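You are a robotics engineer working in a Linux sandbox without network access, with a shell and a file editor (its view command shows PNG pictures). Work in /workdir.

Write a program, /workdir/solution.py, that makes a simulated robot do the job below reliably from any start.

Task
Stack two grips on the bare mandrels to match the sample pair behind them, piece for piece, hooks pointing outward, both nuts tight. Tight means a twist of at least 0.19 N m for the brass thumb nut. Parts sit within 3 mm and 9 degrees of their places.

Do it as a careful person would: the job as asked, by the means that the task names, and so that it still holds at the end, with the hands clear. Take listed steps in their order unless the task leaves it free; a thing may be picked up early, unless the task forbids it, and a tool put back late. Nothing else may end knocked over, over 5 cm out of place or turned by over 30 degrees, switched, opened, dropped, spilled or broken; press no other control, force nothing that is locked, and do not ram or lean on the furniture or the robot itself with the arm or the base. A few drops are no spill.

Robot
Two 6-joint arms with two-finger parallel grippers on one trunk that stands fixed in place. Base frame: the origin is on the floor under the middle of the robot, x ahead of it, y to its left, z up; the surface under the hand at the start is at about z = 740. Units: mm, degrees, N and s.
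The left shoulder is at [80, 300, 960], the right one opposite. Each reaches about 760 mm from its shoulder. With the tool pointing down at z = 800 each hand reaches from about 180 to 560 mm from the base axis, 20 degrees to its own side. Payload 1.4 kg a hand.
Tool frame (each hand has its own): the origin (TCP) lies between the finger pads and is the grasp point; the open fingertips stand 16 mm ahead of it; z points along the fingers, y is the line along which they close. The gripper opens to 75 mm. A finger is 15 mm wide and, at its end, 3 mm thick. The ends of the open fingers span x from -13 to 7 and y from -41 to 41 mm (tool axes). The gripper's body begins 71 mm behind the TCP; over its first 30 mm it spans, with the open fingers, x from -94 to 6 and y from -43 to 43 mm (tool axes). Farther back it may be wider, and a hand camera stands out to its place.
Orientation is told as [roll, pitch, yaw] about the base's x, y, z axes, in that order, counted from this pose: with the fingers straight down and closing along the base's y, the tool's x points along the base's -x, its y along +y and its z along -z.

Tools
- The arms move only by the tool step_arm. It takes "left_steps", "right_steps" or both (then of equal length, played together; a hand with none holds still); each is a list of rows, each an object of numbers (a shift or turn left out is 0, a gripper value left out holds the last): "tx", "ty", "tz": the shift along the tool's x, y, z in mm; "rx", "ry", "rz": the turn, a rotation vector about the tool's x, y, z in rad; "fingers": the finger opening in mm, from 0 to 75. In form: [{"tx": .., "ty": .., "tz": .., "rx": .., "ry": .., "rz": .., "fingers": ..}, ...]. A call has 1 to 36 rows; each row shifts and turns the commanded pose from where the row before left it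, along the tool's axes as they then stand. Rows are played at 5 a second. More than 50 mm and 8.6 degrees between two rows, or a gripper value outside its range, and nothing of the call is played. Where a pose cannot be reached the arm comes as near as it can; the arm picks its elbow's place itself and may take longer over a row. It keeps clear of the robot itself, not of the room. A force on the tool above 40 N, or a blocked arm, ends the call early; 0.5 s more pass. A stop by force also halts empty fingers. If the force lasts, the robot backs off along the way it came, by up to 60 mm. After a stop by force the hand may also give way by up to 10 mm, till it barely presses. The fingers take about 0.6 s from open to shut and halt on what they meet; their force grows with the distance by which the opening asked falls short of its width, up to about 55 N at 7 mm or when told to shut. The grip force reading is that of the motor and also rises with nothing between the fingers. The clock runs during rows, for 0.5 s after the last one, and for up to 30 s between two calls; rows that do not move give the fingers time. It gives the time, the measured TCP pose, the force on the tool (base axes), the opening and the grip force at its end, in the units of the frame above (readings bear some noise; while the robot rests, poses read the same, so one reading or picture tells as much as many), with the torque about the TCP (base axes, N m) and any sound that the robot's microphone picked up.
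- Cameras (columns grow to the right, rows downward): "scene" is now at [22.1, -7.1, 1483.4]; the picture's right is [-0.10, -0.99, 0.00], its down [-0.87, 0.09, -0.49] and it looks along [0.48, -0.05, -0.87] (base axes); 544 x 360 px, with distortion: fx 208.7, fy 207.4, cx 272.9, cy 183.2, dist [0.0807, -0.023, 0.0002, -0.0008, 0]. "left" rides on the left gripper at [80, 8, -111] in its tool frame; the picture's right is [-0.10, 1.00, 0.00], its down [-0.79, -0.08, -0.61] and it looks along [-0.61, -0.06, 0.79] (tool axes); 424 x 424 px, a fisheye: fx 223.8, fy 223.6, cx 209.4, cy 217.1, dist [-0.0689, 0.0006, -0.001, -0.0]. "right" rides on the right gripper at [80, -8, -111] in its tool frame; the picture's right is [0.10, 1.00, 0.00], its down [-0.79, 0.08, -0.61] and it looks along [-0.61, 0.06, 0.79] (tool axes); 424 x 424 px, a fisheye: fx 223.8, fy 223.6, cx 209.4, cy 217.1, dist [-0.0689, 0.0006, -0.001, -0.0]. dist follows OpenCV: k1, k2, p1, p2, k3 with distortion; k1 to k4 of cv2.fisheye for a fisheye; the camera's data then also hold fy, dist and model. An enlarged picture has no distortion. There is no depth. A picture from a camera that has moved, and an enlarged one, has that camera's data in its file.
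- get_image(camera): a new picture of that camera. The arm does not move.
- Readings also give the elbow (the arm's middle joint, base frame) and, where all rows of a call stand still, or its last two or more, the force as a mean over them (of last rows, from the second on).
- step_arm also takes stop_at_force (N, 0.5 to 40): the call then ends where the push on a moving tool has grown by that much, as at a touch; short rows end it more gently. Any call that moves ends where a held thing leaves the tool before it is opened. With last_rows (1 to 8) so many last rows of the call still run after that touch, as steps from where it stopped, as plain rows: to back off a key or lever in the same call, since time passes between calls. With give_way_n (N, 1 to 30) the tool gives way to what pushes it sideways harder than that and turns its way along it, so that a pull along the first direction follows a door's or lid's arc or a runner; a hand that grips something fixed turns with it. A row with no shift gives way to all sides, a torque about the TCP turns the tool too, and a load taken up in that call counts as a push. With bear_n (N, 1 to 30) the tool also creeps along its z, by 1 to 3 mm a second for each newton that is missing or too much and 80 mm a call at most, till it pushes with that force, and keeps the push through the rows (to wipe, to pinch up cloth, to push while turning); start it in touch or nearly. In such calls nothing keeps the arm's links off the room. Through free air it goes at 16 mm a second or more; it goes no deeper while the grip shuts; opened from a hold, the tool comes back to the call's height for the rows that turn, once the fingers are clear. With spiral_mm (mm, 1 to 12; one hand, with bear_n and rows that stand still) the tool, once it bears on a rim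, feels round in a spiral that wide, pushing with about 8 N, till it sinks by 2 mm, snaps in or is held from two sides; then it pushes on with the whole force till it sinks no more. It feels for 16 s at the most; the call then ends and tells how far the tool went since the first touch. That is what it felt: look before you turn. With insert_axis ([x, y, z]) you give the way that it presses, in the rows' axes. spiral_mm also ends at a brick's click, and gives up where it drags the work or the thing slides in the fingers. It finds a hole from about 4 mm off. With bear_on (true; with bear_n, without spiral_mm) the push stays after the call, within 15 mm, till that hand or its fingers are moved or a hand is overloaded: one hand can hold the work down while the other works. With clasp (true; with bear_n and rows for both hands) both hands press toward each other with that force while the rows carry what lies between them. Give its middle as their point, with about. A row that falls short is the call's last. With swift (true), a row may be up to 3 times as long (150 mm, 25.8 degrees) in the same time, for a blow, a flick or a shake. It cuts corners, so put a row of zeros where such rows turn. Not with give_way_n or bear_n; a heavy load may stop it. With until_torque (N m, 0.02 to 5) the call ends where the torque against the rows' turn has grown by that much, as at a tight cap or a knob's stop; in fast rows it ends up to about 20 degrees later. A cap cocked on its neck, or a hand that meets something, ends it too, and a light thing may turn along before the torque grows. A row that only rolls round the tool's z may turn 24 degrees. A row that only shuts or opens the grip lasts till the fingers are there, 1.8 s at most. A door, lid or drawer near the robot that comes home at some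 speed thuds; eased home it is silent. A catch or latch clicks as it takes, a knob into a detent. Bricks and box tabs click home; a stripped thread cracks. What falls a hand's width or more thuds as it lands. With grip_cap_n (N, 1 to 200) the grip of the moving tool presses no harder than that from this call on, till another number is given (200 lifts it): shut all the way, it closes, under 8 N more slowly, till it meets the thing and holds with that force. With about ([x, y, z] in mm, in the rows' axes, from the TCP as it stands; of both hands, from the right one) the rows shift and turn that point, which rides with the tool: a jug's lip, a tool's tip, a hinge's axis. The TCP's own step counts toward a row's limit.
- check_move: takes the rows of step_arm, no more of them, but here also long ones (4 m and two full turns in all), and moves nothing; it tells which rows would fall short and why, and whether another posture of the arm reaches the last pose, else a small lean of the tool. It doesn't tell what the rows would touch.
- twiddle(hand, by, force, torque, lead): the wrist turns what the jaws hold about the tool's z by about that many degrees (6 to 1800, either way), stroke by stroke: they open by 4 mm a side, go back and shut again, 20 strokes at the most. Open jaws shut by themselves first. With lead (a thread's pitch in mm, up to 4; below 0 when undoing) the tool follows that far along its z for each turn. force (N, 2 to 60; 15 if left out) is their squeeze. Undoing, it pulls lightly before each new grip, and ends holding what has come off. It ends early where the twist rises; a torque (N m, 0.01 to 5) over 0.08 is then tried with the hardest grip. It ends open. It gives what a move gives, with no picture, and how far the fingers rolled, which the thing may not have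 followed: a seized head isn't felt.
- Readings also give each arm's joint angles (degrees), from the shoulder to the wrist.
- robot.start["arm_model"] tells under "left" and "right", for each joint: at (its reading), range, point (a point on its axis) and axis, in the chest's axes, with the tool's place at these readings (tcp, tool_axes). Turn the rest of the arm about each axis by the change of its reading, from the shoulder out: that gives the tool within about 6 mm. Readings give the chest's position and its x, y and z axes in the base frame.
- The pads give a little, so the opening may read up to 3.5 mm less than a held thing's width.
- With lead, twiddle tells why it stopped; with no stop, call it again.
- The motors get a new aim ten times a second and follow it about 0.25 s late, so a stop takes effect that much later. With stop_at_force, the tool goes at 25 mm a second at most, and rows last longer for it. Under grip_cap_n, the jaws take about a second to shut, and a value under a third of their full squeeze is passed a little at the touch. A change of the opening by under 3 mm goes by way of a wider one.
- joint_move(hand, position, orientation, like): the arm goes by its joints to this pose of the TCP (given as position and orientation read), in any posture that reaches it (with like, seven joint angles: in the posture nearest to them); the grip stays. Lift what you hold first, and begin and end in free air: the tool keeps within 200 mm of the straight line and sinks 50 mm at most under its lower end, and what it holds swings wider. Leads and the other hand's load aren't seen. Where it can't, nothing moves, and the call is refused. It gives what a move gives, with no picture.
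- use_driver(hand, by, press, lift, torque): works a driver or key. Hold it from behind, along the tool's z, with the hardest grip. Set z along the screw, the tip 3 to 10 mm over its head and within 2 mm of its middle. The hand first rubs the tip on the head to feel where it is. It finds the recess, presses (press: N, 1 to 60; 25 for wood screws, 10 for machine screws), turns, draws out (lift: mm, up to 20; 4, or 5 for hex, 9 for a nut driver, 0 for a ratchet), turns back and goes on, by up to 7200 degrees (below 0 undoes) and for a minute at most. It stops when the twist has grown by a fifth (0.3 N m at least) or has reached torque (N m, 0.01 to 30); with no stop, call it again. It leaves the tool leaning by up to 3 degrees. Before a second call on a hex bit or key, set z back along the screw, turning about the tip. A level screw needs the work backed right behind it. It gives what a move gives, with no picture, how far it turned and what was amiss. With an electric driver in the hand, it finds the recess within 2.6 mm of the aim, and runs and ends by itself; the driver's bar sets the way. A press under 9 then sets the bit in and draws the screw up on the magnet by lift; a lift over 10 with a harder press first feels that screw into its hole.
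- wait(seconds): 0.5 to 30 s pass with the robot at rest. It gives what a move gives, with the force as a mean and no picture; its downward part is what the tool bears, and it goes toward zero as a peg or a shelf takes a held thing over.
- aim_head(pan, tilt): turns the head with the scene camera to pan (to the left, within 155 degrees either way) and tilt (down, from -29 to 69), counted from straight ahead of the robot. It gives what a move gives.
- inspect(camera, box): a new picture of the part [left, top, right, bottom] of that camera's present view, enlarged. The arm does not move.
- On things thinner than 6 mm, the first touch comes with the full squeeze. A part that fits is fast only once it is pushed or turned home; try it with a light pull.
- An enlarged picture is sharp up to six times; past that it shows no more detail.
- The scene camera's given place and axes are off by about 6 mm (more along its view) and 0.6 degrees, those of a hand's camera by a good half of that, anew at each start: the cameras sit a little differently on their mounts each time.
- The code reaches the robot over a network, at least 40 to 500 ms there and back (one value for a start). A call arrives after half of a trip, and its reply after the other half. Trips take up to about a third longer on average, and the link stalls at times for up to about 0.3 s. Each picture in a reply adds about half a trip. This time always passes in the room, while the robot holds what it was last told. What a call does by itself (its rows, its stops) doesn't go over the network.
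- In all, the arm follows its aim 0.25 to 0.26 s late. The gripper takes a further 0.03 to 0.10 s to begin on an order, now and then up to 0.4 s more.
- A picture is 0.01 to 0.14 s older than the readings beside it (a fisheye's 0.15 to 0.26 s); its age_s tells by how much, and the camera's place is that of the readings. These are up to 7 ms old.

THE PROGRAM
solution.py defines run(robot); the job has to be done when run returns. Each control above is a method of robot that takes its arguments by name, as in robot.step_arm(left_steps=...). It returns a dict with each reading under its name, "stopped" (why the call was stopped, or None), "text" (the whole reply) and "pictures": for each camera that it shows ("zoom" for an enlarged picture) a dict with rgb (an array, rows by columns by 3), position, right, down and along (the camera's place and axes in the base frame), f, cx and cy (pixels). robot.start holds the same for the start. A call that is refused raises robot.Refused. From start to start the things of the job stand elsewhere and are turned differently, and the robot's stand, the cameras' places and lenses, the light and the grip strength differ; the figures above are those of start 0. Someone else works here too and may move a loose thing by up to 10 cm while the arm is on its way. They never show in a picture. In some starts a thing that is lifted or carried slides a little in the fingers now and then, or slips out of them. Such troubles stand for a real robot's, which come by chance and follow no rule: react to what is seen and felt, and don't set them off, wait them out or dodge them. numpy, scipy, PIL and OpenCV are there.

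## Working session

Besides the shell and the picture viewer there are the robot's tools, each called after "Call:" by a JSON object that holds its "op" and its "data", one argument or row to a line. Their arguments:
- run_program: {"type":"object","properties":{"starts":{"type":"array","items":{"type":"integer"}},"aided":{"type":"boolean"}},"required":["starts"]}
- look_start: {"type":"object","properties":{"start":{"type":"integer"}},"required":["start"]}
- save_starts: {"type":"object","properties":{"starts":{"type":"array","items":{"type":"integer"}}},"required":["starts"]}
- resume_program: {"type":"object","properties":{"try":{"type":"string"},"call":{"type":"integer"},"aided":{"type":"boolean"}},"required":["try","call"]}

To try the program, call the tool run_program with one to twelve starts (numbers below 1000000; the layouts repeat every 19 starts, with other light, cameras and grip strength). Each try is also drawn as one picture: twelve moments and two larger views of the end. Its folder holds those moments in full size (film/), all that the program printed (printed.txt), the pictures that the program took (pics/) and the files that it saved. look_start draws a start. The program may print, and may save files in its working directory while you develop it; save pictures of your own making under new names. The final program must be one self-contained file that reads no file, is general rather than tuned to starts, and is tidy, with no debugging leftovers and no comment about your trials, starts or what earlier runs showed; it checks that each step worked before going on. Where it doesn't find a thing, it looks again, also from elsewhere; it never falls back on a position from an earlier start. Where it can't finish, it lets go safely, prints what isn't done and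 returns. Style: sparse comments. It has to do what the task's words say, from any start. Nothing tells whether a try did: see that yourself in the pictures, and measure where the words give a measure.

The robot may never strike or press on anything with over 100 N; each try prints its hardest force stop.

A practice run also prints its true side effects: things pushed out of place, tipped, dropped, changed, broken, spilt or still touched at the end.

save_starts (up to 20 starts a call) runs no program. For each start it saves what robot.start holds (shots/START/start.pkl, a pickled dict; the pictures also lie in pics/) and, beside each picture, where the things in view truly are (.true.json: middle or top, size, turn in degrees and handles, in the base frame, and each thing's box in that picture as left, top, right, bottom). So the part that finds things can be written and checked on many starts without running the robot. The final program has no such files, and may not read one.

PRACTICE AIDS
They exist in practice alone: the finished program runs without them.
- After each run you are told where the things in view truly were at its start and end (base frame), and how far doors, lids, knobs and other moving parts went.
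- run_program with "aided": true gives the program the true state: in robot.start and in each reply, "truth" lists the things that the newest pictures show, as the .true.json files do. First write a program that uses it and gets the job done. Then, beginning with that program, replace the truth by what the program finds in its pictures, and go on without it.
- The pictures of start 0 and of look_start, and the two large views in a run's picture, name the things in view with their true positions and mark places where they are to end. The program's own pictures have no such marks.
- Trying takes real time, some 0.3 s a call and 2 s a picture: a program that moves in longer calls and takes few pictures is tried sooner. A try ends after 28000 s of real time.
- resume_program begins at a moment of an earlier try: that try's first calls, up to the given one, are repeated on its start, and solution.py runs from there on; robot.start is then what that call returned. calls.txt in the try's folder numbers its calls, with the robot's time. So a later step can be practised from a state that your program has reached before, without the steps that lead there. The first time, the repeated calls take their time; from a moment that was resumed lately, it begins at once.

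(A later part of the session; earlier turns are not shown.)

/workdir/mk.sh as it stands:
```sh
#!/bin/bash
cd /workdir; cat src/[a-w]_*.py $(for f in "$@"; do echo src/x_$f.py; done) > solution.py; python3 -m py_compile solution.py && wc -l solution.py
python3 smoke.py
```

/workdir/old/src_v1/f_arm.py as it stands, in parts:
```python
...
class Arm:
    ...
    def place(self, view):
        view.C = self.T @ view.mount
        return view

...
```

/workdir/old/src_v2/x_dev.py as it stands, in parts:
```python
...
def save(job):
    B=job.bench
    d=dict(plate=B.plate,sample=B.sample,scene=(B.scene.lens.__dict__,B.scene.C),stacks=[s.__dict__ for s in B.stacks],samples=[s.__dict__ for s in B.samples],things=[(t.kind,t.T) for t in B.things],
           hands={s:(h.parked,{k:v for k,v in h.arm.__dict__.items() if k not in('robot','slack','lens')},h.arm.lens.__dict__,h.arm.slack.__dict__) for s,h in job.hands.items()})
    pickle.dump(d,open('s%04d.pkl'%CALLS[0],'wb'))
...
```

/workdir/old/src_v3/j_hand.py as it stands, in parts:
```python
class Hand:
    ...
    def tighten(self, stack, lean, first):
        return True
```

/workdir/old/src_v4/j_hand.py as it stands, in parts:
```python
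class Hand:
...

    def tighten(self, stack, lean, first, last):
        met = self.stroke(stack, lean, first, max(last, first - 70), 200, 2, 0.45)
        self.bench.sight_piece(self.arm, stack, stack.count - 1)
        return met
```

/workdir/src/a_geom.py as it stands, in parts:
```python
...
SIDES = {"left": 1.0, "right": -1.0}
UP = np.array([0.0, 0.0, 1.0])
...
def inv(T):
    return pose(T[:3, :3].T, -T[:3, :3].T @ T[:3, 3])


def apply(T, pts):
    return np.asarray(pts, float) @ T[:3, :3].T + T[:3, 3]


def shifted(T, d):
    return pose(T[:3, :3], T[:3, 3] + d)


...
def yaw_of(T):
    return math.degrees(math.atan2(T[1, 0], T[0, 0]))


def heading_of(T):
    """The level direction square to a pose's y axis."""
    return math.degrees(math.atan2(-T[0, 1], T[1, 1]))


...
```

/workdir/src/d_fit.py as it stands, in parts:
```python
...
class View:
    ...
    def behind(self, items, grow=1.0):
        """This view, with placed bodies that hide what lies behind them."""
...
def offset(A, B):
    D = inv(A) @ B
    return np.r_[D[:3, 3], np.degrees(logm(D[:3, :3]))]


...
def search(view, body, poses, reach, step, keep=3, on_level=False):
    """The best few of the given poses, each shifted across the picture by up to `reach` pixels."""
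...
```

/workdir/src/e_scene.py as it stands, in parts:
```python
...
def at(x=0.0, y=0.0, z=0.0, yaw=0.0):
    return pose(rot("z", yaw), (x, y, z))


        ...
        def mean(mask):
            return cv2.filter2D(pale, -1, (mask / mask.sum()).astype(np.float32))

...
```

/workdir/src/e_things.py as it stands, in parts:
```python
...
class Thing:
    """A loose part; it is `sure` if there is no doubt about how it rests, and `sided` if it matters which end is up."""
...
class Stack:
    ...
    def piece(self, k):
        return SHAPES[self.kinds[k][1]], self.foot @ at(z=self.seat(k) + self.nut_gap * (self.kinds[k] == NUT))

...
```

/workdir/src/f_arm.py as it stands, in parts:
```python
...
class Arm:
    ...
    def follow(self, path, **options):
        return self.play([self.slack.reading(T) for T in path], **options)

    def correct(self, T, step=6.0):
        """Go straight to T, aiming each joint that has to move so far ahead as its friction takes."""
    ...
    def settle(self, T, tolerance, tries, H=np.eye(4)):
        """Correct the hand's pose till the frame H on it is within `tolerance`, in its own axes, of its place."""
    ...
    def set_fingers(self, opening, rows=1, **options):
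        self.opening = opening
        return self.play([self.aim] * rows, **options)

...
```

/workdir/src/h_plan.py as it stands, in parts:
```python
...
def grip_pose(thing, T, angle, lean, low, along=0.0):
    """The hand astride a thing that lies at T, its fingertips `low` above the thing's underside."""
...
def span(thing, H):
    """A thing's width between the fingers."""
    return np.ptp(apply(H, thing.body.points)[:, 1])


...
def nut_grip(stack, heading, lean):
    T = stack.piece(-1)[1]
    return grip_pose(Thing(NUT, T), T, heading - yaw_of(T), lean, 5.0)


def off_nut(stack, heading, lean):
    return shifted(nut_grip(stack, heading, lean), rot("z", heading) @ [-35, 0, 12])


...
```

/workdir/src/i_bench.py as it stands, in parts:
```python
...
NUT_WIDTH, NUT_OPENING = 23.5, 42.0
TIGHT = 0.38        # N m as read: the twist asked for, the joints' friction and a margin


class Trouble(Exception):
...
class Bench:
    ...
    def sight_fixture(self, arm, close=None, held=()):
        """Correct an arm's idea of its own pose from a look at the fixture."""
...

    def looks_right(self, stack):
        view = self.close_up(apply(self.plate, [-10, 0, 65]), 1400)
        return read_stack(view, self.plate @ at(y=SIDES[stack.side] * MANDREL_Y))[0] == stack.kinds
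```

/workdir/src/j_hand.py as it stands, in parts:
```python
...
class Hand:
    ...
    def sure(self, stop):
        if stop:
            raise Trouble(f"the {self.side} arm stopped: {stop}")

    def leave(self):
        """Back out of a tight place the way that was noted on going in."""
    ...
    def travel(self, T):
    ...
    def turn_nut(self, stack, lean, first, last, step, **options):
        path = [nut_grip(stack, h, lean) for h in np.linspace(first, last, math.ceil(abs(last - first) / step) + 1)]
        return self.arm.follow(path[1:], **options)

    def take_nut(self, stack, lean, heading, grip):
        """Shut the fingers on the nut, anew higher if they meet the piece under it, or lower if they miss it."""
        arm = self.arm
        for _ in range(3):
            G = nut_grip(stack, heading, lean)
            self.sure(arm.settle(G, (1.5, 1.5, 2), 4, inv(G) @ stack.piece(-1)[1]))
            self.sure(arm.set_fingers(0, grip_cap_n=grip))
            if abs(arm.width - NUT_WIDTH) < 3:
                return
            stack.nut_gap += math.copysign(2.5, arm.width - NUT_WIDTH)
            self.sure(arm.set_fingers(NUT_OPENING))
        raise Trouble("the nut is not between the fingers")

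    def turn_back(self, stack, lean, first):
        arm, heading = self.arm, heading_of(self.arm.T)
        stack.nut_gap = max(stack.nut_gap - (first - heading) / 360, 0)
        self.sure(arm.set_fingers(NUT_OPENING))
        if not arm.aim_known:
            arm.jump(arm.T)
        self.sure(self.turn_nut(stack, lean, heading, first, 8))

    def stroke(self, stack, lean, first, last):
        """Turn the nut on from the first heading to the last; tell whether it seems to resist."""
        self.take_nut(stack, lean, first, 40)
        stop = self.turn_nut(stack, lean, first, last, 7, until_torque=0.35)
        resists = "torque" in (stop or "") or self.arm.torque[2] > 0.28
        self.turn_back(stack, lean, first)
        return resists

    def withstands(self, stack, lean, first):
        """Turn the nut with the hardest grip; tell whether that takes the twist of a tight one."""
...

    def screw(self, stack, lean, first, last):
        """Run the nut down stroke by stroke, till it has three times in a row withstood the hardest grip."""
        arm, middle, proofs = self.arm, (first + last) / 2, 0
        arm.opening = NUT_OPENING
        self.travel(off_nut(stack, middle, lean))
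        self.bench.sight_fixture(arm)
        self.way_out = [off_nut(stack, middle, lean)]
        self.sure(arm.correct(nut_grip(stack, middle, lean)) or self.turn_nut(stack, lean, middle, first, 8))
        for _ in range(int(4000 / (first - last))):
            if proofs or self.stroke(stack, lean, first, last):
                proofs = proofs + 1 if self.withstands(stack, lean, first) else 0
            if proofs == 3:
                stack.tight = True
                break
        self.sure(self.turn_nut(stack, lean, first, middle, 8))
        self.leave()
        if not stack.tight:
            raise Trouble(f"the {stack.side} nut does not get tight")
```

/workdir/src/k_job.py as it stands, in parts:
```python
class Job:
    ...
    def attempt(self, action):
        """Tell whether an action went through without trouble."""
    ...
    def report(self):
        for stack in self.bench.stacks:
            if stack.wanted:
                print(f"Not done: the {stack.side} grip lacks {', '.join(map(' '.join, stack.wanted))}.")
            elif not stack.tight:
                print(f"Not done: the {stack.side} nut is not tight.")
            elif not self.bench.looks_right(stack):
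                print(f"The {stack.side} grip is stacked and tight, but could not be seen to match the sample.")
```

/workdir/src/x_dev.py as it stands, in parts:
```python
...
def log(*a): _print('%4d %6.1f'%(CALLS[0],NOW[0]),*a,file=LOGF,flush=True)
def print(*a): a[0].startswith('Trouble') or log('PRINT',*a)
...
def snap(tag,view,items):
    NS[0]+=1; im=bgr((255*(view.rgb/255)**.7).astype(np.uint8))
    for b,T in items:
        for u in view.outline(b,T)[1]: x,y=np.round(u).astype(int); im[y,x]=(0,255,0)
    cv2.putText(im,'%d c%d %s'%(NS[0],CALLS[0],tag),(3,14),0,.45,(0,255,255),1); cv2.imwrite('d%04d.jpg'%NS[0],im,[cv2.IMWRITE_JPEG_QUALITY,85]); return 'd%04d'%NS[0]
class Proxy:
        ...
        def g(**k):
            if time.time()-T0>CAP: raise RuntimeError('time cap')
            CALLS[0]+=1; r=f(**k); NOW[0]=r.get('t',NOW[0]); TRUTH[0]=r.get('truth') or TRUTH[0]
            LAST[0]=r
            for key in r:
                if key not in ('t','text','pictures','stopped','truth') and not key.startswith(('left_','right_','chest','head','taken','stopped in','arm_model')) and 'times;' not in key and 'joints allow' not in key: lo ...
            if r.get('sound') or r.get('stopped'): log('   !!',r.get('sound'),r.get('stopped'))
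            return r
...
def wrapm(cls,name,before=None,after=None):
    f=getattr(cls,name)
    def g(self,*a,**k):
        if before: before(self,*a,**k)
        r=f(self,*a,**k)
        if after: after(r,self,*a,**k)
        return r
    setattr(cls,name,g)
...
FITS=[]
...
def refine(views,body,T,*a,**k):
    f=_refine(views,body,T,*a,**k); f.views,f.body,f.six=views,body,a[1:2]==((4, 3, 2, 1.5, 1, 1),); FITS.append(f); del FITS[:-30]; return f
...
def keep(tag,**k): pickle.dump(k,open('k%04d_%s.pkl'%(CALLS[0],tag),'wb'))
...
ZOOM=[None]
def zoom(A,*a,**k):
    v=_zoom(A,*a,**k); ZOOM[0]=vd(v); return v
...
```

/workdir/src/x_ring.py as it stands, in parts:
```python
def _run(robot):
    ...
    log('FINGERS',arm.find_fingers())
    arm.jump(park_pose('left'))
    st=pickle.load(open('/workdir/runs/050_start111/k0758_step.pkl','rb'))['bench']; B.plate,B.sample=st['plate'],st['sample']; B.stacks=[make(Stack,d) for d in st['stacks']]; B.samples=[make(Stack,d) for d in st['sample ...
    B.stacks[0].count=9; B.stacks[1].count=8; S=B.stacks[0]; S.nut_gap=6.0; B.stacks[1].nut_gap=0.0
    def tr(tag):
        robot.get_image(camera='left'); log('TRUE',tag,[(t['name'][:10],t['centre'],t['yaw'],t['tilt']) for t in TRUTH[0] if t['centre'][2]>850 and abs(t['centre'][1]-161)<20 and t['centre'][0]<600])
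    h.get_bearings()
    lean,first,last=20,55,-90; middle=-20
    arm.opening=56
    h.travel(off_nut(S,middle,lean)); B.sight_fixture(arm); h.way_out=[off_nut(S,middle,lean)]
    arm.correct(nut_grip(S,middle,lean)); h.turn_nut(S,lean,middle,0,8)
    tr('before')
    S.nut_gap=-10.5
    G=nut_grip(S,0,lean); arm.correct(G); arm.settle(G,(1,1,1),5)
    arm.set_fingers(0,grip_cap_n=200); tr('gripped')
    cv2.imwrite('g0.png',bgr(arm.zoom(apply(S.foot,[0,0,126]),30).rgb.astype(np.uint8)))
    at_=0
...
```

```bash
cd /workdir; cat src/d_fit.py; grep -n "class Stack" -A42 src/*.py | grep -v x_ | cut -d- -f3-
```

```text
# ----------------------------------------------------- fitting shapes to edges

EDGE = 0.045    # slope of relative brightness per pixel that counts as half an edge


def cone(d):
    """Axis and half angle of a cone from the origin round the points."""
    axis = unit(d.mean(0))
    return axis, math.acos(np.clip((unit(d) @ axis).min(), -1, 1))


class View:
    """A picture and the pose of its camera in the frame in which things are fitted."""

    def __init__(self, pic, C=None):
        self.lens = Lens(pic)
        self.C = camera_pose(pic) if C is None else C
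        self.rgb = pic["rgb"].astype(np.float32)
        self.smooth = cv2.GaussianBlur(self.rgb, (0, 0), 0.8)
        self.maps, self.screens, self.shade = {}, [], 0.0

    def shrunk(self, factor):
        """The same view with fewer pixels."""
        view, lens = copy.copy(self), copy.copy(self.lens)
        view.rgb = cv2.resize(self.rgb, None, fx=factor, fy=factor, interpolation=cv2.INTER_AREA)
        view.smooth, view.maps, view.lens = cv2.GaussianBlur(view.rgb, (0, 0), 0.8), {}, lens
        lens.fx, lens.fy = lens.fx * factor, lens.fy * factor
        lens.cx, lens.cy = (lens.cx + 0.5) * factor - 0.5, (lens.cy + 0.5) * factor - 0.5
        lens.h, lens.w = view.rgb.shape[:2]
        return view

    def pixels(self, P):
        return self.lens.project(apply(inv(self.C), P))

    def on_plane(self, uv, z):
        uv = np.asarray(uv, float)
        ray = np.stack([(uv[..., 0] - self.lens.cx) / self.lens.fx, (uv[..., 1] - self.lens.cy) / self.lens.fy,
                        np.ones(uv.shape[:-1])], -1) @ self.C[:3, :3].T
        return self.C[:3, 3] + ray * ((z - self.C[2, 3]) / ray[..., 2:])

    def scale(self, p):
        """Pixels per mm at a point."""
        return self.lens.fx / max(apply(inv(self.C), p)[2], 1.0)

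    def sample(self, uv, image=None):
        m = np.asarray(uv, np.float32).reshape(len(uv), -1, 2)
        out = cv2.remap(self.smooth if image is None else image, m[..., 0], m[..., 1], cv2.INTER_LINEAR,
                        borderMode=cv2.BORDER_REPLICATE)
        return out.reshape(*np.shape(uv)[:-1], -1)

    def behind(self, items, grow=1.0):
        """This view, with placed bodies that hide what lies behind them."""
        view = copy.copy(self)
        view.screens = list(self.screens)
        for body, T in items:
            X = inv(self.C) @ T
            for piece, planes in zip(body.pieces, body.hulls):
                normals = planes[:, :3] @ X[:3, :3].T
                view.screens.append((np.c_[normals, planes[:, 3] - normals @ X[:3, 3] - grow], *cone(apply(X, piece))))
        return view

    def visible(self, d, border=3.0):
        """Which points, given in the camera's frame, show in the picture."""
        keep = self.lens.holds(self.lens.project(d), border) & (d[:, 2] > 5)
        rays = unit(d)
        for planes, axis, spread in self.screens:
            ask = keep & (rays @ axis > math.cos(spread + 0.03))
            if ask.any():
                keep[ask] = ~hidden_by(planes, d[ask], np.zeros(3))
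        return keep

    def colours(self, P):
        """The colours at those of the points that show."""
        P = P[self.visible(apply(inv(self.C), P))]
        return self.sample(self.pixels(P)) if len(P) else np.zeros((0, 3))

    def outline(self, body, T, border=3.0):
        """The body's edge points, their pixels, normals in the picture and weights."""
        P, D, W = body.edges(apply(inv(T), self.C[:3, 3]))
        X = inv(self.C) @ T
        d = apply(X, P)
        uv = self.lens.project(d)
        tangent = self.lens.project(apply(X, P + 0.1 * D)) - uv
        length = np.linalg.norm(tangent, axis=1)
        W = W * np.minimum(1.0, length * np.linalg.norm(d, axis=1) / (0.1 * self.lens.fx))
        keep = self.visible(d, border)
        return P[keep], uv[keep], unit(tangent[keep][:, ::-1] * [1, -1]), W[keep]

    def edge_maps(self, step):
        """Edge strength for twelve directions, on a grid of `step` pixels."""
        if step not in self.maps:
            img = cv2.GaussianBlur(self.rgb, (0, 0), max(0.7, 0.5 * step))
            level = cv2.blur(img.mean(2), (2 * step + 3,) * 2) + 25.0
            gx, gy = (cv2.Sobel(img, cv2.CV_32F, *o, scale=0.125 * step ** 0.6) for o in ((1, 0), (0, 1)))
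            xx, xy, yy = (((a * b).mean(2) / level ** 2)[::step, ::step] for a, b in ((gx, gx), (gx, gy), (gy, gy)))
            maps = []
            for a in np.arange(12) * np.pi / 12:
                c, s = math.cos(a), math.sin(a)
                across = np.maximum(c * c * xx + 2 * c * s * xy + s * s * yy, 0)
                r = np.sqrt(across) * (across / (xx + yy + 1e-9)) ** 3
                maps.append(cv2.GaussianBlur((r / (r + EDGE)).astype(np.float32), (0, 0), 0.7))
            self.maps[step] = np.array(maps)
        return self.maps[step]

    def slide(self, body, T, reach, step):
        """Edge support of the outline for every shift of it by up to `reach` pixels."""
        maps = self.edge_maps(step)
        _, uv, normal, W = self.outline(body, T, -reach)
        n = int(reach / step) + 1
        total = np.zeros((2 * n + 1, 2 * n + 1), np.float32)
        bins = np.round(np.arctan2(normal[:, 1], normal[:, 0]) / (np.pi / 12)).astype(int) % 12
        for (u, v), k, w in zip(np.round(uv / step).astype(int), bins, W.astype(np.float32)):
            patch = maps[k, max(v - n, 0):max(v + n + 1, 0), max(u - n, 0):max(u + n + 1, 0)]
            top, left = max(n - v, 0), max(n - u, 0)
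            total[top:top + patch.shape[0], left:left + patch.shape[1]] += w * patch
        return total / (W.sum() + 1e-6), n

    def edge_offsets(self, uv, normal, width):
        """Offset along each normal of the likeliest edge, and that edge's strength."""
        n = int(2.5 * width) + 3
        s = np.arange(-n, n + 1.0)
        side = normal[:, ::-1] * [1, -1]
        grid = uv[:, None, None] + s[:, None, None] * normal[:, None, None] \
            + np.array([-2.0, 0.0, 2.0])[:, None] * side[:, None, None]
        colour = self.sample(grid).mean(2)
        slope = np.sqrt(((colour[:, 2:] - colour[:, :-2]) ** 2).mean(2)) / 2
        level = ndimage.uniform_filter1d(colour.mean(2), 7, axis=1)[:, 2:-2] + 25.0
        mid = slope[:, 1:-1]
        strength = mid / level / (mid / level + EDGE)
        peak = (mid >= slope[:, :-2]) & (mid > slope[:, 2:])
        merit = peak * strength ** 1.5 * np.exp(-0.5 * (s[2:-2] / width) ** 2)
        i, k = np.arange(len(uv)), merit.argmax(1)
        a, b, c = slope[i, k], slope[i, k + 1], slope[i, k + 2]
        fine = np.clip(0.5 * (a - c) / np.minimum(a - 2 * b + c, -1e-6), -0.5, 0.5)
        return s[2:-2][k] + fine, strength[i, k] * peak[i, k]


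def moved(T, x):
    """T after a shift x[:3] (mm) and a turn x[3:] (degrees) in its own axes."""
    return T @ pose(expm(np.radians(x[3:])), x[:3])


def offset(A, B):
    D = inv(A) @ B
    return np.r_[D[:3, 3], np.degrees(logm(D[:3, :3]))]


class Fit:
    """A pose, the mean edge support of its outline, its information, and a merit that grows with the outline."""

    def __init__(self, T, score=0.0, length=0.0, info=np.zeros((6, 6))):
        self.T, self.score, self.info = T, score, info
        self.merit = length * (score - 0.25)


def refine(views, body, T, sigma, widths=(5, 3, 2, 1.3, 1), anchor=None):
    """Pull a body's pose onto the pictures' edges; `sigma`, in base axes, says how far it may stray from `anchor`."""
    anchor = T if anchor is None else anchor
    axes = np.kron(np.eye(2), anchor[:3, :3])
    prior = axes.T @ np.diag(1.0 / np.asarray(sigma, float) ** 2) @ axes
    for width in widths:
        rows = []
        for view in views:
            P, uv, normal, W = view.outline(body, T)
            if len(P) < 4:
                continue
            gap, strength = view.edge_offsets(uv, normal, width)
            J = np.stack([((view.pixels(apply(moved(T, 0.01 * e), P)) - uv) * normal).sum(1) / 0.01
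                          for e in np.eye(6)], 1)
            rows.append((J, gap, strength, W))
        if not rows:
            return Fit(T)
        J, gap, strength, W = (np.concatenate(a) for a in zip(*rows))
        x, away = np.zeros(6), offset(anchor, T)
        for tolerance in (width, 0.7 * width, 0.5 * width + 0.1):
            miss = gap - J @ x
            w = W * strength ** 2 / (1 + (miss / tolerance) ** 2) ** 2 / (0.5 + 0.5 * width) ** 2
            info = J.T @ (J * w[:, None])
            x = np.linalg.solve(info + prior, J.T @ (w * gap) - prior @ away)
        T = moved(T, x)
    support = W * strength * np.exp(-0.5 * ((gap - J @ x) / 0.9) ** 2)
    return Fit(T, support.sum() / W.sum(), W.sum(), info)


def search(view, body, poses, reach, step, keep=3, on_level=False):
    """The best few of the given poses, each shifted across the picture by up to `reach` pixels."""
    found = []
    for T in poses:
        total, n = view.slide(body, T, reach, step)
        peaks = np.argwhere(total >= cv2.dilate(total, np.ones((5, 5), np.uint8)))
        for v, u in peaks[np.argsort(-total[tuple(peaks.T)])[:2]]:
            found.append((total[v, u], T, step * np.array([u - n, v - n], float)))
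    found.sort(key=lambda f: -f[0])
    out = []
    for _, T, shift in found[:keep]:
        p = apply(T, body.points.mean(0))
        ray = unit(p - view.C[:3, 3])
        axes = np.eye(3)[:2] if on_level else np.linalg.svd(ray[None])[2][1:]
        J = (view.pixels(p + axes) - view.pixels(p)).T
        out.append(shifted(T, np.linalg.solve(J, shift) @ axes))
    return out


def locate(view, body, T, sigma, reach, turns=(), keep=3):
    """Fits within `reach` mm of T, the best one first, tried from T and from T turned in the given ways."""
    poses = [T] + [moved(T, np.r_[0, 0, 0, turn]) for turn in turns]
    starts = [T] + search(view, body, poses, reach * view.scale(T[:3, 3]), 2, keep)
    return sorted((refine([view], body, X, sigma, anchor=T) for X in starts), key=lambda f: -f.merit)
src/e_things.py:67:class Stack:
    """A mandrel, the kinds that belong on it from the foot up, and how many of them are on."""

    def __init__(self, plate, side, kinds, count=0):
        self.side, self.kinds, self.count = side, kinds, count
        self.foot = plate @ at(y=SIDES[side] * MANDREL_Y, yaw=90 * SIDES[side])
        self.nut_gap, self.tight = 0.0, False

    def seat(self, k):
        return sum(SHAPES[shape].height for _, shape in self.kinds[:k])

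    def piece(self, k):
        return SHAPES[self.kinds[k][1]], self.foot @ at(z=self.seat(k) + self.nut_gap * (self.kinds[k] == NUT))

    def pieces(self, finished=False):
        return [self.piece(k) for k in range(len(self.kinds) if finished else self.count)]

    @property
    def wanted(self):
        return self.kinds[self.count:]


def tint_of(colour, bench):
    d = np.log(colour + 5.0) - np.log(bench + 5.0)
    return np.stack([d.mean(-1), d[..., 0] - d[..., 1], d[..., 1] - d[..., 2]], -1)


def face_tint(view, shape, T):
    """The tint of a part's upper side against the bench round it."""
    body = SHAPES[shape]
    face = apply(T, disc(body.height, 7.5) if shape == "nut" else oval(body.height, -12, 12, 9.5))
    if tilt_of(T) > 30:
        points = apply(T, body.points)
        face = 0.4 * points.mean(0) + 0.6 * points[points[:, 2] > points[:, 2].mean()]
    face = view.colours(face)
    bench = view.colours(np.vstack([disc(TABLE_Z, r) for r in (36, 48, 60)]) + T[:3, 3] * [1, 1, 0])
    if not len(face) or not len(bench) or np.mean(misfit(tint_of(bench, np.median(bench, 0)), BARE) < 25) < 0.6:
        return np.full(3, 9.0)
    return tint_of(np.median(face, 0), np.median(bench, 0))


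def misfit(tint, model, shade=0.0):
    """How ill a tint suits a model; `shade` allows for the part's being darker by about that much."""
```

```bash
cd /workdir; cat > nutz.py <<'E'
import glob,re,sys,numpy as np
np.set_printoptions(precision=1,suppress=True,linewidth=200)
A=[];B=[]
for d in sorted(glob.glob('runs/%s_start*'%sys.argv[1])):
    L=open(d+'/log.txt').read().split('\n'); on=False; corr=None; pw=40; res={}
    for l in L:
        if 'SCREW' in l: on=True; key=l[12:]; res[key]=([],[],[]); corr=None
        if 'STEP' in l: on=False
        if not on: continue
        m=re.search(r'corr \[([^\]]*)\]',l)
        if m: corr=pT-np.array(m[1].split(),float)
        m=re.search(r'play . (\d+) T \[([^\]]*)\] lag \[([^\]]*)\].* w ([\d.]+)',l)
        if m:
            n,T,lag,w=int(m[1]),np.array(m[2].split(),float),np.array(m[3].split(),float),float(m[4])
            if w<30 and pw>30:
                if corr is None: res[key][0].append(lag); A.append(lag)
                else: res[key][1].append(T-corr); B.append(T-corr)
            if w<30 and n>6: res[key][2].append(T[2]-pT[2])
            if n>3: corr=None
            pT,pw=T,w
    for k,(a,b,c) in res.items():
        f=lambda a:'n%2d z %.1f [%.1f %.1f]'%(len(a),np.mean(a,0)[2],np.min(a,0)[2],np.max(a,0)[2]) if a else '-'
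        print(d[-3:],k[6:].ljust(28),'| plain',f(a).ljust(24),'| corrected',f(b).ljust(24),'| drift %.1f [%.1f %.1f]'%(np.mean(c),min(c),max(c)))
for X in (A,B): print(len(X),np.mean(X,0),np.std(X,0),np.percentile(np.array(X)[:,2],[0,2,10,50,90,98,100]))
E
python3 nutz.py 050
```

```text
102 left left (15, 55, -90)      | plain n13 z 0.8 [-1.2 2.1]     | corrected n 6 z -0.8 [-1.2 0.0]    | drift -0.5 [-0.9 0.2]
102 left right (35, 35, -95)     | plain n15 z 1.3 [-0.5 2.4]     | corrected n 6 z -0.9 [-3.8 1.6]    | drift -1.2 [-1.7 -0.2]
103 right right (25, 100, -40)   | plain n14 z 1.6 [-1.0 2.5]     | corrected n 5 z -1.2 [-2.0 0.1]    | drift -0.4 [-0.8 0.5]
103 left left (30, 40, -100)     | plain n14 z 0.9 [-1.9 2.3]     | corrected n 6 z -1.8 [-3.1 -0.6]   | drift -1.2 [-2.4 0.0]
104 right right (20, 90, -45)    | plain n12 z 1.3 [-0.7 3.1]     | corrected n 8 z 0.1 [-2.4 3.3]     | drift -0.2 [-0.8 0.5]
104 left left (35, 30, -95)      | plain n12 z 1.3 [-0.8 2.9]     | corrected n 9 z -1.4 [-3.7 3.0]    | drift -1.0 [-1.4 -0.4]
105 right right (35, 95, -30)    | plain n15 z 1.0 [-1.0 2.4]     | corrected n 6 z -0.7 [-2.0 1.4]    | drift 0.5 [-0.3 1.5]
105 left left (25, 50, -95)      | plain n14 z 1.0 [-1.1 1.9]     | corrected n 5 z -0.0 [-1.3 0.8]    | drift -1.0 [-1.8 0.0]
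106 right right (25, 100, -40)   | plain n11 z 0.9 [-0.3 2.1]     | corrected n 8 z -1.5 [-4.9 0.1]    | drift -0.2 [-0.7 0.7]
106 left left (25, 40, -100)     | plain n15 z 1.2 [-2.0 2.7]     | corrected n 5 z -1.1 [-2.8 0.5]    | drift -1.2 [-1.9 0.6]
107 left left (25, 35, -90)      | plain n15 z 1.1 [-2.7 2.6]     | corrected n 7 z -2.3 [-3.8 -0.5]   | drift -0.9 [-1.5 -0.1]
107 right right (35, 90, -35)    | plain n11 z 1.4 [0.7 2.1]      | corrected n11 z -0.9 [-4.0 4.5]    | drift 0.2 [-0.4 1.2]
108 right right (30, 95, -35)    | plain n16 z 0.5 [-1.7 2.1]     | corrected n 4 z -0.7 [-1.1 0.3]    | drift -0.1 [-0.7 0.5]
108 left left (30, 35, -90)      | plain n13 z 0.6 [-0.7 1.7]     | corrected n 9 z -0.9 [-1.4 -0.1]   | drift -1.1 [-2.0 0.1]
109 left left (25, 45, -90)      | plain n15 z 0.7 [-1.5 2.2]     | corrected n 6 z -2.1 [-4.9 -0.5]   | drift -0.6 [-1.1 0.4]
109 right right (35, 90, -25)    | plain n 6 z 0.1 [-3.4 2.1]     | corrected n17 z -1.1 [-4.0 0.3]    | drift -0.2 [-1.0 1.0]
110 right right (20, 95, -50)    | plain n11 z 0.8 [-1.1 2.4]     | corrected n 8 z -1.2 [-4.7 3.0]    | drift -0.3 [-1.1 0.3]
110 left left (35, 30, -95)      | plain n13 z 0.4 [-2.0 2.8]     | corrected n 8 z -1.9 [-3.9 -0.4]   | drift -1.2 [-1.8 -0.5]
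111 left right (35, 30, -95)     | plain n11 z 0.7 [-0.7 2.5]     | corrected n10 z -1.3 [-4.1 1.6]    | drift -1.1 [-1.7 -0.4]
111 left left (20, 55, -90)      | plain n10 z 0.2 [-2.1 1.5]     | corrected n 9 z -1.2 [-3.9 0.3]    | drift -0.7 [-1.0 0.1]
112 left left (15, 55, -95)      | plain n11 z 1.0 [-0.5 2.4]     | corrected n 8 z -0.6 [-2.5 2.4]    | drift -0.7 [-1.5 0.2]
112 right right (35, 100, -30)   | plain n12 z 0.7 [-0.4 2.4]     | corrected n10 z -1.3 [-3.6 0.1]    | drift 0.5 [-0.6 1.4]
113 right right (25, 95, -45)    | plain n16 z 0.9 [-1.0 2.8]     | corrected n 3 z -0.9 [-1.1 -0.6]   | drift -0.5 [-1.4 -0.1]
113 left left (35, 25, -95)      | plain n 7 z 1.0 [-0.3 2.1]     | corrected n15 z -1.3 [-3.8 0.6]    | drift -1.5 [-2.0 -0.6]
302 [0.3 0.7 0.9] [0.7 0.6 1.1] [-3.4 -1.8 -0.7  1.1  2.1  2.5  3.1]
189 [-0.1 -0.1 -1.1] [0.9 1.  1.5] [-4.9 -4.  -3.1 -1.   0.3  2.5  4.5]
```

```bash
cd /workdir; mkdir -p old/src_v3; cp src/[a-w]_*.py old/src_v3/; python3 - <<'E'
s=open('src/j_hand.py').read()
a=s.index("    def take_nut("); b=s.index("    def turn_back(")
s=s[:a]+'''    def shut_at(self, G, T, grip):
        """Shut the fingers at G on the piece at T; that frees the joints, so the aim must not lie off G."""
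        arm = self.arm
        self.sure(arm.settle(G, (1.5, 1.5, 2), 4, inv(G) @ T) or arm.follow([G]) or arm.set_fingers(0, grip_cap_n=grip))

    def take_nut(self, stack, lean, heading, grip):
        """Shut the fingers on the nut, anew if they miss it or come too near the piece under it."""
        arm = self.arm
        for _ in range(4):
            G = nut_grip(stack, heading, lean)
            self.shut_at(G, stack.piece(-1)[1], grip)
            if abs(arm.width - NUT_WIDTH) > 3:
                stack.nut_gap += math.copysign(2.5, arm.width - NUT_WIDTH)
            elif G[2, 3] - arm.T[2, 3] < max(stack.nut_gap, 0) + 1.5:
                return
            self.sure(arm.set_fingers(NUT_OPENING) or arm.follow([shifted(G, 5 * UP), G]))
        raise Trouble("the nut is not between the fingers")

'''+s[b:]
a=s.index("    def screw(")
s=s[:a]+'''    def tighten(self, stack, lean, first, last):
        """Run the nut down stroke by stroke, till it has three times in a row withstood the hardest grip."""
        arm, middle, proofs = self.arm, (first + last) / 2, 0
        arm.opening = NUT_OPENING
        self.travel(off_nut(stack, middle, lean))
        self.bench.sight_fixture(arm)
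        self.way_out = [off_nut(stack, middle, lean)]
        self.sure(arm.correct(nut_grip(stack, middle, lean)) or self.turn_nut(stack, lean, middle, first, 8))
        for _ in range(int(4000 / (first - last))):
            if proofs or self.stroke(stack, lean, first, last):
                proofs = proofs + 1 if self.withstands(stack, lean, first) else 0
            if proofs == 3:
                break
        self.sure(self.turn_nut(stack, lean, first, middle, 8))
        self.leave()
        if proofs < 3:
            raise Trouble(f"the {stack.side} nut does not get tight")
        self.bench.sight_skew(arm, stack)

    def straighten(self, stack, lean):
        """Turn the ring under the nut back to its place."""
        arm, ring = self.arm, Thing(stack.kinds[-2], stack.piece(-2)[1])
        G, home = (grip_pose(ring, ring.T @ at(yaw=a), -90 * SIDES[stack.side], lean, 4.0) for a in (stack.skew, 0))
        arm.opening = wide = span(ring, inv(home) @ ring.T) + 16
        self.travel(off_nut(stack, heading_of(G), lean))
        self.way_out = [off_nut(stack, heading_of(home), lean)]
        self.sure(arm.correct(G))
        self.shut_at(G, ring.T, 200)
        self.sure(arm.correct(home) or arm.set_fingers(wide))
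        self.leave()

    def screw(self, stack, lean, first, last):
        """Tighten the nut; if a ring under it has gone round with it, turn that back and tighten again."""
        self.tighten(stack, lean, first, last)
        for _ in range(3):
            if abs(stack.skew) > MOST_SKEW:
                self.straighten(stack, lean)
                self.tighten(stack, lean, first, last)
        stack.tight = True
'''
open('src/j_hand.py','w').write(s)
s=open('src/h_plan.py').read()
s=s.replace("heading - yaw_of(T), lean, 5.0)","heading - yaw_of(T), lean, 5.5)")
open('src/h_plan.py','w').write(s)
s=open('src/e_things.py').read()
s=s.replace("self.nut_gap, self.tight = 0.0, False","self.nut_gap, self.skew, self.tight = 0.0, 0.0, False")
open('src/e_things.py','w').write(s)
s=open('src/i_bench.py').read()
s=s.replace("and a margin\n","and a margin\nMOST_SKEW = 5.5\n")
s=s.replace("    def looks_right(self",'''    def sight_skew(self, arm, stack):
        """See how far a ring right under the nut is turned from its place; the mandrel's end barely holds it."""
        if stack.kinds[-2][1] == "ring" and self.sight_fixture(arm):
            body, T = stack.piece(-2)
            view = arm.zoom(apply(T, body.points.mean(0)), 36).behind([stack.piece(-1)], 2)
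            fits = [refine([view], body, T @ at(yaw=a), (2, 2, 2, 0.5, 0.5, 15), anchor=T) for a in range(-24, 25, 6)]
            stack.skew = yaw_of(inv(T) @ max(fits, key=lambda f: f.merit).T)

    def looks_right(self''')
open('src/i_bench.py','w').write(s)
s=open('src/k_job.py').read()
s=s.replace('''            elif not self.bench.looks_right''','''            elif abs(stack.skew) > MOST_SKEW:
                print(f"Not done: the ring under the {stack.side} nut looks turned by {abs(stack.skew):.0f} degrees.")
            elif not self.bench.looks_right''')
open('src/k_job.py','w').write(s)
s=open('src/x_dev.py').read()
s+='''def a_skew(r,B,arm,s):
    if s.kinds[-2][1]=='ring':
        T=s.piece(-2)[1]; f=max(FITS[-9:],key=lambda f:f.merit)
        log('SKEW %.1f'%s.skew,'true',[t['yaw'] for t in TRUTH[0] or [] if t['name']=='brass end ring' and t['centre'][0]<600],'score %.2f'%f.score,offset(T,f.T),' '.join('%.0f:%.0f'%(yaw_of(inv(T)@g.T),g.merit) for g in FITS[-9:]),snap('skew',f.views[0],[(f.body,f.T)]))
        keep('skew',view=ZOOM[0],stack=s.__dict__,truth=TRUTH[0])
wrapm(Bench,'sight_skew',after=a_skew)
'''
open('src/x_dev.py','w').write(s)
s=open('src/x_ring.py').read()
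a=s.index("    arm.opening=56")
s=s[:a]+'''    S.skew=0.0
    job.attempt(lambda:h.screw(S,lean,first,last)); tr('screwed')
    for fake in (6,6,-12,-8):
        S.skew=fake; job.attempt(lambda:h.straighten(S,lean))
        for l,m in ((20,-18),(35,-33)):
            h.travel(off_nut(S,m,l)); B.sight_skew(arm,S)
    S.skew=22; job.attempt(lambda:h.straighten(S,lean))
    job.attempt(lambda:h.screw(S,lean,first,last)); tr('screwed')
'''
open('src/x_ring.py','w').write(s)
E
./mk.sh run dev go ring
```

```text
2488 solution.py
undefined: set()
unknown attrs: set()
smoke ok
   0    0.0 /tmp/smoke
```

Call:
{"op": "resume_program", "data": {
  "try": "050_start111",
  "call": 758,
  "aided": true
}}

```text
start 111: the program ran to its end; ended at 1749 s after 309 calls; force stops 0; side effects: none; picture: runs/054_start111/film.png
truly, at the start (base frame, mm): brass ferrule middle [542.0, 451.0, 748.0], turned -128.0 degrees; black horn ring middle [417.0, 194.0, 744.0], turned 139.0 degrees; white bone ring middle [618.0, 24.0, 744.0], turned 108.0 degrees; dark grip block middle [388.0, -39.0, 760.0], turned 38.0 degrees; white bone ring middle [602.0, -265.0, 744.0], turned 146.0 degrees; black horn ring middle [400.0, 285.0, 744.0], turned -35.0 degrees; dark hooked pommel middle [376.0, 553.0, 756.0], turned 178.0 degrees; brass end ring middle [493.0, -148.0, 744.0], turned -161.0 degrees; steel ferrule middle [413.0, 106.0, 748.0], turned 108.0 degrees; red resin ring middle [512.0, -68.0, 744.0], turned -101.0 degrees; pale grip block middle [334.0, 355.0, 754.0], turned 143.0 degrees; black horn ring middle [346.0, 104.0, 744.0], turned 44.0 degrees; pale grip block middle [546.0, 283.0, 754.0], turned -173.0 degrees; red resin ring middle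 [307.0, -91.0, 744.0], turned -39.0 degrees; pale hooked pommel middle [489.0, 360.0, 756.0], turned -89.0 degrees; brass thumb nut middle [382.0, -282.0, 746.0], turned -97.0 degrees
truly, at the end (base frame, mm): brass ferrule middle [495.0, 160.0, 764.0], turned 90.0 degrees; black horn ring middle [495.0, 160.0, 840.0], turned 91.0 degrees; white bone ring middle [495.0, 160.0, 832.0], turned 91.0 degrees; dark grip block middle [495.0, 160.0, 808.0], turned -90.0 degrees; white bone ring middle [495.0, 160.0, 784.0], turned -89.0 degrees; black horn ring middle [495.0, 160.0, 776.0], turned -89.0 degrees; dark hooked pommel middle [494.0, 172.0, 860.0], turned 93.0 degrees; brass end ring middle [495.0, 161.0, 880.0], turned -91.0 degrees; steel ferrule middle [495.0, 40.0, 764.0], turned 90.0 degrees; red resin ring middle [495.0, 40.0, 776.0], turned -91.0 degrees; pale grip block middle [495.0, 40.0, 830.0], turned 89.0 degrees; black horn ring middle [495.0, 40.0, 812.0], turned 90.0 degrees; pale grip block middle [495.0, 40.0, 794.0], turned 90.0 degrees; red resin ring middle [495.0, 40.0, 848.0], turned -90.0 degrees; pale hooked pommel middle [495.0, 27.0, 868.0], turned -91.0 degrees; brass thumb nut middle [495.0, 40.0, 890.0], turned -136.0 degrees
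```

```bash
cd /workdir; cat runs/054_start111/log.txt | grep -v -E "corr|play l|stroke False|fixture" | cut -c1-250 | head -70; python3 nutz.py 054
```

```text
   0    0.0 /workdir/runs/054_start111
   7 1272.6 FINGERS True
  15 1294.0 SCREW left left (20, 55, -90)
 108 1510.2    !! None stopped in row 18 (left hand): the torque grew by the amount asked; the commanded pose is now the measured one
 111 1515.5    stroke True gap 0.00
 121 1525.6    TWIST True
 131 1535.0    TWIST True
 141 1544.9    TWIST True
 145 1549.4 SKEW -0.1 true [-90.0] score 0.58 [ 0.7 -0.5  0.3  0.  -0.  -0.1] -8:12 -8:12 -8:12 -0:17 -0:17 -0:17 -0:17 6:10 6:10 d0006
 146 1549.4 TRUE screwed [('dark hooke', [495.0, 172.0, 860.0], 90.0, 0), ('brass end ', [495.0, 161.0, 880.0], -90.0, 0)]
 156 1563.2 SKEW -4.8 true [-95.0] score 0.56 [ 0.8 -0.5  0.3  0.  -0.  -4.8] -12:11 -5:15 -5:15 -5:15 -5:15 -5:15 1:9 2:10 2:8 d0008
 159 1566.8 SKEW -4.5 true [-95.0] score 0.48 [ 0.6 -1.2  0.2 -0.  -0.  -4.5] -5:10 -5:10 -4:10 -2:8 -5:8 -5:8 3:2 3:2 8:2 d0010
 169 1581.1 SKEW -9.7 true [-99.0] score 0.56 [ 0.2 -0.4  0.2  0.  -0.  -9.7] -10:16 -10:16 -10:16 -10:16 -4:10 -4:10 -4:10 -4:10 -3:10 d0012
 172 1584.6 SKEW -9.2 true [-99.0] score 0.48 [ 0.6 -1.  -0.7 -0.  -0.1 -9.2] -19:3 -9:10 -9:10 -9:11 -1:7 -1:7 -1:7 -1:6 3:3 d0014
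 182 1598.9 SKEW 0.6 true [-88.0] score 0.46 [ 0.4 -0.7 -0.4 -0.  -0.1  0.6] -7:10 -7:10 -7:10 -7:10 1:11 1:11 7:9 7:8 7:8 d0016
 185 1602.3 SKEW 1.6 true [-88.0] score 0.44 [ 0.5 -0.5 -0.3 -0.1 -0.1  1.6] -9:5 -8:5 -10:5 -9:6 2:9 2:9 2:9 1:9 1:9 d0018
 197 1617.9 SKEW 7.4 true [-81.0] score 0.48 [ 0.5 -0.6 -0.3 -0.1 -0.   7.4] 1:10 1:10 1:9 1:9 3:9 1:9 7:11 7:11 11:6 d0020
 200 1621.3 SKEW 8.0 true [-81.0] score 0.51 [-0.1 -1.1  0.3 -0.   0.   8. ] 0:5 0:5 8:11 -1:8 8:9 8:10 8:10 8:10 8:9 d0022
 208 1635.7 SCREW left left (20, 55, -90)
 215 1646.5    !! None stopped in row 3 (left hand): the torque grew by the amount asked; the commanded pose is now the measured one
 218 1649.4    stroke True gap 0.00
 229 1660.6    TWIST True
 239 1670.5    TWIST True
 250 1681.4    TWIST True
 254 1685.9 SKEW -12.7 true [-102.0] score 0.47 [  0.8  -0.7  -0.3   0.   -0.1 -12.7] -20:9 -20:9 -13:11 -5:10 -5:10 -5:10 -5:10 -5:10 -4:8 d0025
 269 1708.6    !! None stopped in row 3 (left hand): the torque grew by the amount asked; the commanded pose is now the measured one
 272 1711.3    stroke True gap 0.00
 282 1720.9    TWIST True
 292 1731.1    TWIST True
 302 1740.7    KEY left hand out of reach, approached as far as the arm can row 1 (row 1: the arm can't take that pose from this posture; short by 0.0 mm and 4.0 degrees)
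 304 1743.1    TWIST True
 308 1747.6 SKEW -1.7 true [-91.0] score 0.48 [ 0.6 -0.7 -0.4 -0.  -0.1 -1.7] -9:11 -9:11 -9:11 -9:11 -2:12 -2:12 4:9 5:9 5:9 d0028
 309 1747.6 TRUE screwed [('dark hooke', [494.0, 172.0, 860.0], 93.0, 0), ('brass end ', [495.0, 161.0, 880.0], -91.0, 0)]
 309 1747.6 END real 741 [(9, True), (8, True)]
111 left left (20, 55, -90)      | plain n 4 z 1.3 [0.6 2.1]      | corrected n 4 z -0.6 [-1.3 0.0]    | drift -0.4 [-0.5 -0.4]
13 [0.8 0.4 1.3] [0.3 0.4 0.6] [0.1 0.2 0.6 1.4 2.  2.1 2.1]
14 [ 0.4  0.  -0.1] [0.4 0.6 1.3] [-1.7 -1.7 -1.6 -0.2  1.8  2.4  2.4]
```

```bash
cd /workdir; python3 - <<'E'
from PIL import Image
M=Image.new('RGB',(424*4,424*2))
for i,n in enumerate((6,8,10,16,18,20,25,28)):
    im=Image.open('runs/054_start111/d%04d.jpg'%n); M.paste(im.resize((424,424)),(i%4*424,i//4*424))
M.save('/tmp/skew.png'); print(im.size)
E
sed -n 1,156p src/c_shape.py; cat dev.py | head -40
```

```text
(424, 424)


# ------------------------------------------------------------------ shapes

def oval(z, back, front, half, power=2.35, n=40):
    u = (np.arange(n) + 0.5) * 2 * np.pi / n
    x, y = (np.sign(v) * np.abs(v) ** (2 / power) for v in (np.cos(u), np.sin(u)))
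    return np.c_[(front + back) / 2 + x * (front - back) / 2, y * half, np.full(n, float(z))]


def oblong(z, a, b):
    return np.array([[a, b, z], [-a, b, z], [-a, -b, z], [a, -b, z]], float)


def along_edges(A, B, gap):
    """Points about `gap` apart on the segments A-B, their directions and their shares of length."""
    if not len(A):
        return np.zeros((0, 3)), np.zeros((0, 3)), np.zeros(0)
    length = np.linalg.norm(B - A, axis=1)
    n = np.maximum(1, np.round(length / gap)).astype(int)
    i = np.repeat(np.arange(len(A)), n)
    t = (np.arange(n.sum()) - np.repeat(np.cumsum(n) - n, n) + 0.5) / n[i]
    return A[i] + (B - A)[i] * t[:, None], unit(B - A)[i], length[i] / n[i] / gap


def hull_planes(points):
    planes = spatial.ConvexHull(np.reshape(points, (-1, 3))).equations
    return np.unique(planes.round(3), axis=0)


def hidden_by(planes, P, eye, grow=0.0):
    """Whether a convex body, grown by `grow`, lies between the points and the eye."""
    at = P @ planes[:, :3].T + planes[:, 3] - grow
    slope = (eye - P) @ planes[:, :3].T
    t = -at / np.where(np.abs(slope) < 1e-9, 1e-9, slope)
    enter = np.maximum(np.where(slope < 0, t, 0.0).max(1), 0.0)
    return enter < np.minimum(np.where(slope >= 0, t, 1.0).min(1), 1.0)


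class Solid:
    """A body lofted through rings of points, with sharp rims and flat markings on its ends."""

    def __init__(self, rings, marks=(), rims=True, gap=2.0, cuts=(), floor=True):
        self.V = V = np.array(rings, float)
        self.next = np.roll(V, -1, 1)
        self.normal = np.cross(self.next[:-1] - V[1:], self.next[1:] - V[:-1])
        self.middle = (V[:-1] + V[1:] + self.next[:-1] + self.next[1:]) / 4
        self.marks, self.rims, self.gap, self.floor = marks, rims, gap, floor
        bounds = [0, *cuts, len(V) - 1]
        self.pieces = [V[a:b + 1].reshape(-1, 3) for a, b in zip(bounds, bounds[1:])]
        self.hulls = [hull_planes(p) for p in self.pieces]
        self.points = V.reshape(-1, 3)
        self.height = self.points[:, 2].max()

    def hides(self, P, eye, grow=0.0):
        return np.any([hidden_by(h, P, eye, grow) for h in self.hulls], axis=0)

    def edges(self, eye):
        V = self.V
        side = np.einsum("kjd,kjd->kj", self.normal, eye - self.middle) > 0
        below, above = eye[2] < V[0, 0, 2], eye[2] > V[-1, 0, 2]
        n = V.shape[1]
        facing = np.vstack([np.full(n, below), side, np.full(n, above)])
        level = facing[:-1] != facing[1:]
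        if self.rims:
            level[0] |= below
            level[-1] |= above
        level[0] &= self.floor
        upright = side != np.roll(side, 1, 1)
        A, B = [V[level], V[:-1][upright]], [self.next[level], V[1:][upright]]
        P, D, W = along_edges(np.vstack(A), np.vstack(B), self.gap)
        if len(self.hulls) > 1:
            keep = ~self.hides(P, eye, -0.8)
            P, D, W = P[keep], D[keep], W[keep]
        for mark in self.marks:
            if above if mark[0, 2] > V[0, 0, 2] else below:
                p, d, w = along_edges(mark, np.roll(mark, -1, 0), self.gap / 2)
                P, D, W = np.vstack([P, p]), np.vstack([D, d]), np.r_[W, w]
        return P, D, W


class Outline:
    """A flat polygon, seen from above."""

    def __init__(self, corners, gap=3.0):
        self.found = along_edges(corners, np.roll(corners, -1, 0), gap)
        self.points, self.pieces, self.hulls = corners, [], []

    def edges(self, eye):
        return self.found

    def hides(self, P, eye, grow=0.0):
        return np.zeros(len(P), bool)


class Group:
    """Placed bodies that hide each other."""

    def __init__(self, members):
        self.members = list(members)
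        self.points = np.vstack([apply(T, b.points) for b, T in self.members])

    def edges(self, eye):
        parts = []
        for k, (body, T) in enumerate(self.members):
            P, D, W = body.edges(apply(inv(T), eye))
            parts.append((apply(T, P), D @ T[:3, :3].T, W, np.full(len(P), k)))
        P, D, W, owner = (np.concatenate(a) for a in zip(*parts))
        keep = np.ones(len(P), bool)
        for k, (body, T) in enumerate(self.members):
            ask = keep & (owner != k)
            keep[ask] = ~body.hides(apply(inv(T), P[ask]), apply(inv(T), eye), -0.3)
        return P[keep], D[keep], W[keep]


def slotted(levels, **options):
    height = levels[-1][0]
    return Solid([oval(*level) for level in levels], [oblong(0, 6.5, 3.5), oblong(height, 6.5, 3.5)], **options)


def barrel(height, swell):
    t = np.linspace(0, 1, 7 if swell else 2)
    return slotted([(height * a, -18 - g, 18 + g, 14 + g) for a, g in zip(t, swell * np.sin(np.pi * t))])


def disc(z, radius, n=24):
    return oval(z, -radius, radius, radius, 2.0, n)


# A part's origin is the middle of its slot on the underside; x runs along the slot, toward the hook.
SHAPES = {
    "ring": barrel(8, 0),
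    "ferrule": barrel(16, 0),
    "short block": barrel(28, 1),
    "long block": barrel(40, 2),
    "pommel": slotted([(0, -18, 18, 14), (6, -18, 19, 14), (12, -18, 24, 14.5), (18, -18, 36, 15), (24, -18, 43, 15),
                       (29, -17.5, 40, 14.5), (32, -16, 30, 13)], rims=False, cuts=(2,)),
    "nut": Solid([disc(z, r, 40) for z, r in ((0, 11.2), (1.5, 12.55), (10.5, 12.55), (12, 11.05))],
                 [disc(0, 3.3, 16), disc(12, 3.3, 16)], gap=1.5),
}

# What may point down, in a part's own axes, when it has fallen over or leans on something.
STANDING = (0, 0, -1)
FALLEN = {shape: [(0, -1, 0), (-1, 0, 0)] for shape in SHAPES}
FALLEN["nut"] = [(0, -1, 0), (0, -0.5, -0.87)]
FALLEN["pommel"] += [(0, 1, 0), (0, 0, 1), (0.67, 0, -0.74)]
for flat in ("ring", "ferrule"):
    FALLEN[flat] += [tuple(rot("z", a) @ [0.44, 0, -0.9]) for a in (0, 45, 90, 135)]


def resting(body, down):
    """The pose of a body that rests over the origin with the given one of its directions pointing down."""
    axis = np.cross(down, -UP)
    angle = math.atan2(np.linalg.norm(axis), -down[2])
    R = expm(angle * unit(axis if np.abs(axis).max() > 1e-6 else [0, 1, 0]))
    return pose(R, -UP * (body.points @ R[2]).min())
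import glob, json, sys, pickle
for f in sorted(glob.glob('/workdir/src/[a-w]_*.py')): exec(compile(open(f).read(),f,'exec'))
exec(open('/workdir/src/x_base.py').read())
from mont import mont
np.set_printoptions(precision=2,suppress=True,linewidth=200)
def loadpic(fn):
    p=json.load(open(fn.replace('.png','.json'))); p['rgb']=cv2.imread(fn)[:,:,::-1].copy(); return p
def bgr(a): return np.ascontiguousarray(a[:,:,::-1])
def rectify(pic,C,O,ex,ey,w,h,res):
    u,v=np.meshgrid((np.arange(int(w/res))+.5)*res-w/2,(np.arange(int(h/res))+.5)*res-h/2)
    X=np.asarray(O,float)+u[...,None]*np.asarray(ex,float)+v[...,None]*np.asarray(ey,float)
    uv=Lens(pic).project(apply(inv(C),X)).astype(np.float32)
    return bgr(cv2.remap(pic['rgb'],uv[...,0],uv[...,1],cv2.INTER_CUBIC))
def grid(im,res,step):
    h,w=im.shape[:2]; o=im.copy()
    for k in range(-40,41):
        x=int(round(w/2+k*step/res)); y=int(round(h/2+k*step/res))
        cv2.line(o,(x,0),(x,h),(255,255,0) if k else (0,0,255),1); cv2.line(o,(0,y),(w,y),(255,255,0) if k else (0,0,255),1)
    return cv2.addWeighted(im,.75,o,.25,0)
def draw(view,items,scale=1,gamma=1):
    im=bgr((255*(view.rgb/255)**gamma).astype(np.uint8)); im=cv2.resize(im,None,fx=scale,fy=scale,interpolation=cv2.INTER_CUBIC)
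    for it in items:
        col=it[2] if len(it)>2 else (0,255,0)
        for u in view.outline(it[0],it[1])[1]:
            x,y=np.round((u+.5)*scale-.5).astype(int); im[y:y+1+(scale>1),x:x+1+(scale>1)]=col
    return im
def shape_of(name):
    return 'nut' if 'nut' in name else 'pommel' if 'pommel' in name else 'ferrule' if 'ferrule' in name else 'long block' if 'dark grip' in name else 'short block' if 'pale grip' in name else 'ring'
def true_pose(t,hook=12.5):
    T=pose(rot('z',t['yaw']),t['centre'])
    return T@pose(None,[-hook if 'pommel' in t['name'] else 0,0,-t['size'][2]/2])
def fit_params(build,par,sig,obs,psig,iters=6,widths=(3,2,1.5,1.2,1,1),verbose=True):
    """build(par,k)->body ; obs = list of [views,T]; joint fit of shape parameters and poses"""
    names=list(par); x0=np.array([par[n] for n in names],float); x=x0.copy(); sg=np.array([sig.get(n,1.) for n in names]); anchors=[o[1] for o in obs]
    for it in range(iters):
        H=np.diag(1/sg**2); g=-(x-x0)/sg**2; wd=widths[min(it,len(widths)-1)]; sc=[]
        for k,o in enumerate(obs):
            b=build(dict(zip(names,x)),k); f=refine(o[0],b,o[1],psig,widths=(wd,wd),anchor=anchors[k]); o[1]=T=f.T; sc.append(f.score)
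            bs=[build(dict(zip(names,x+0.05*e)),k) for e in np.eye(len(x))]
            Js=[];Jp=[];G=[];Ws=[]
```

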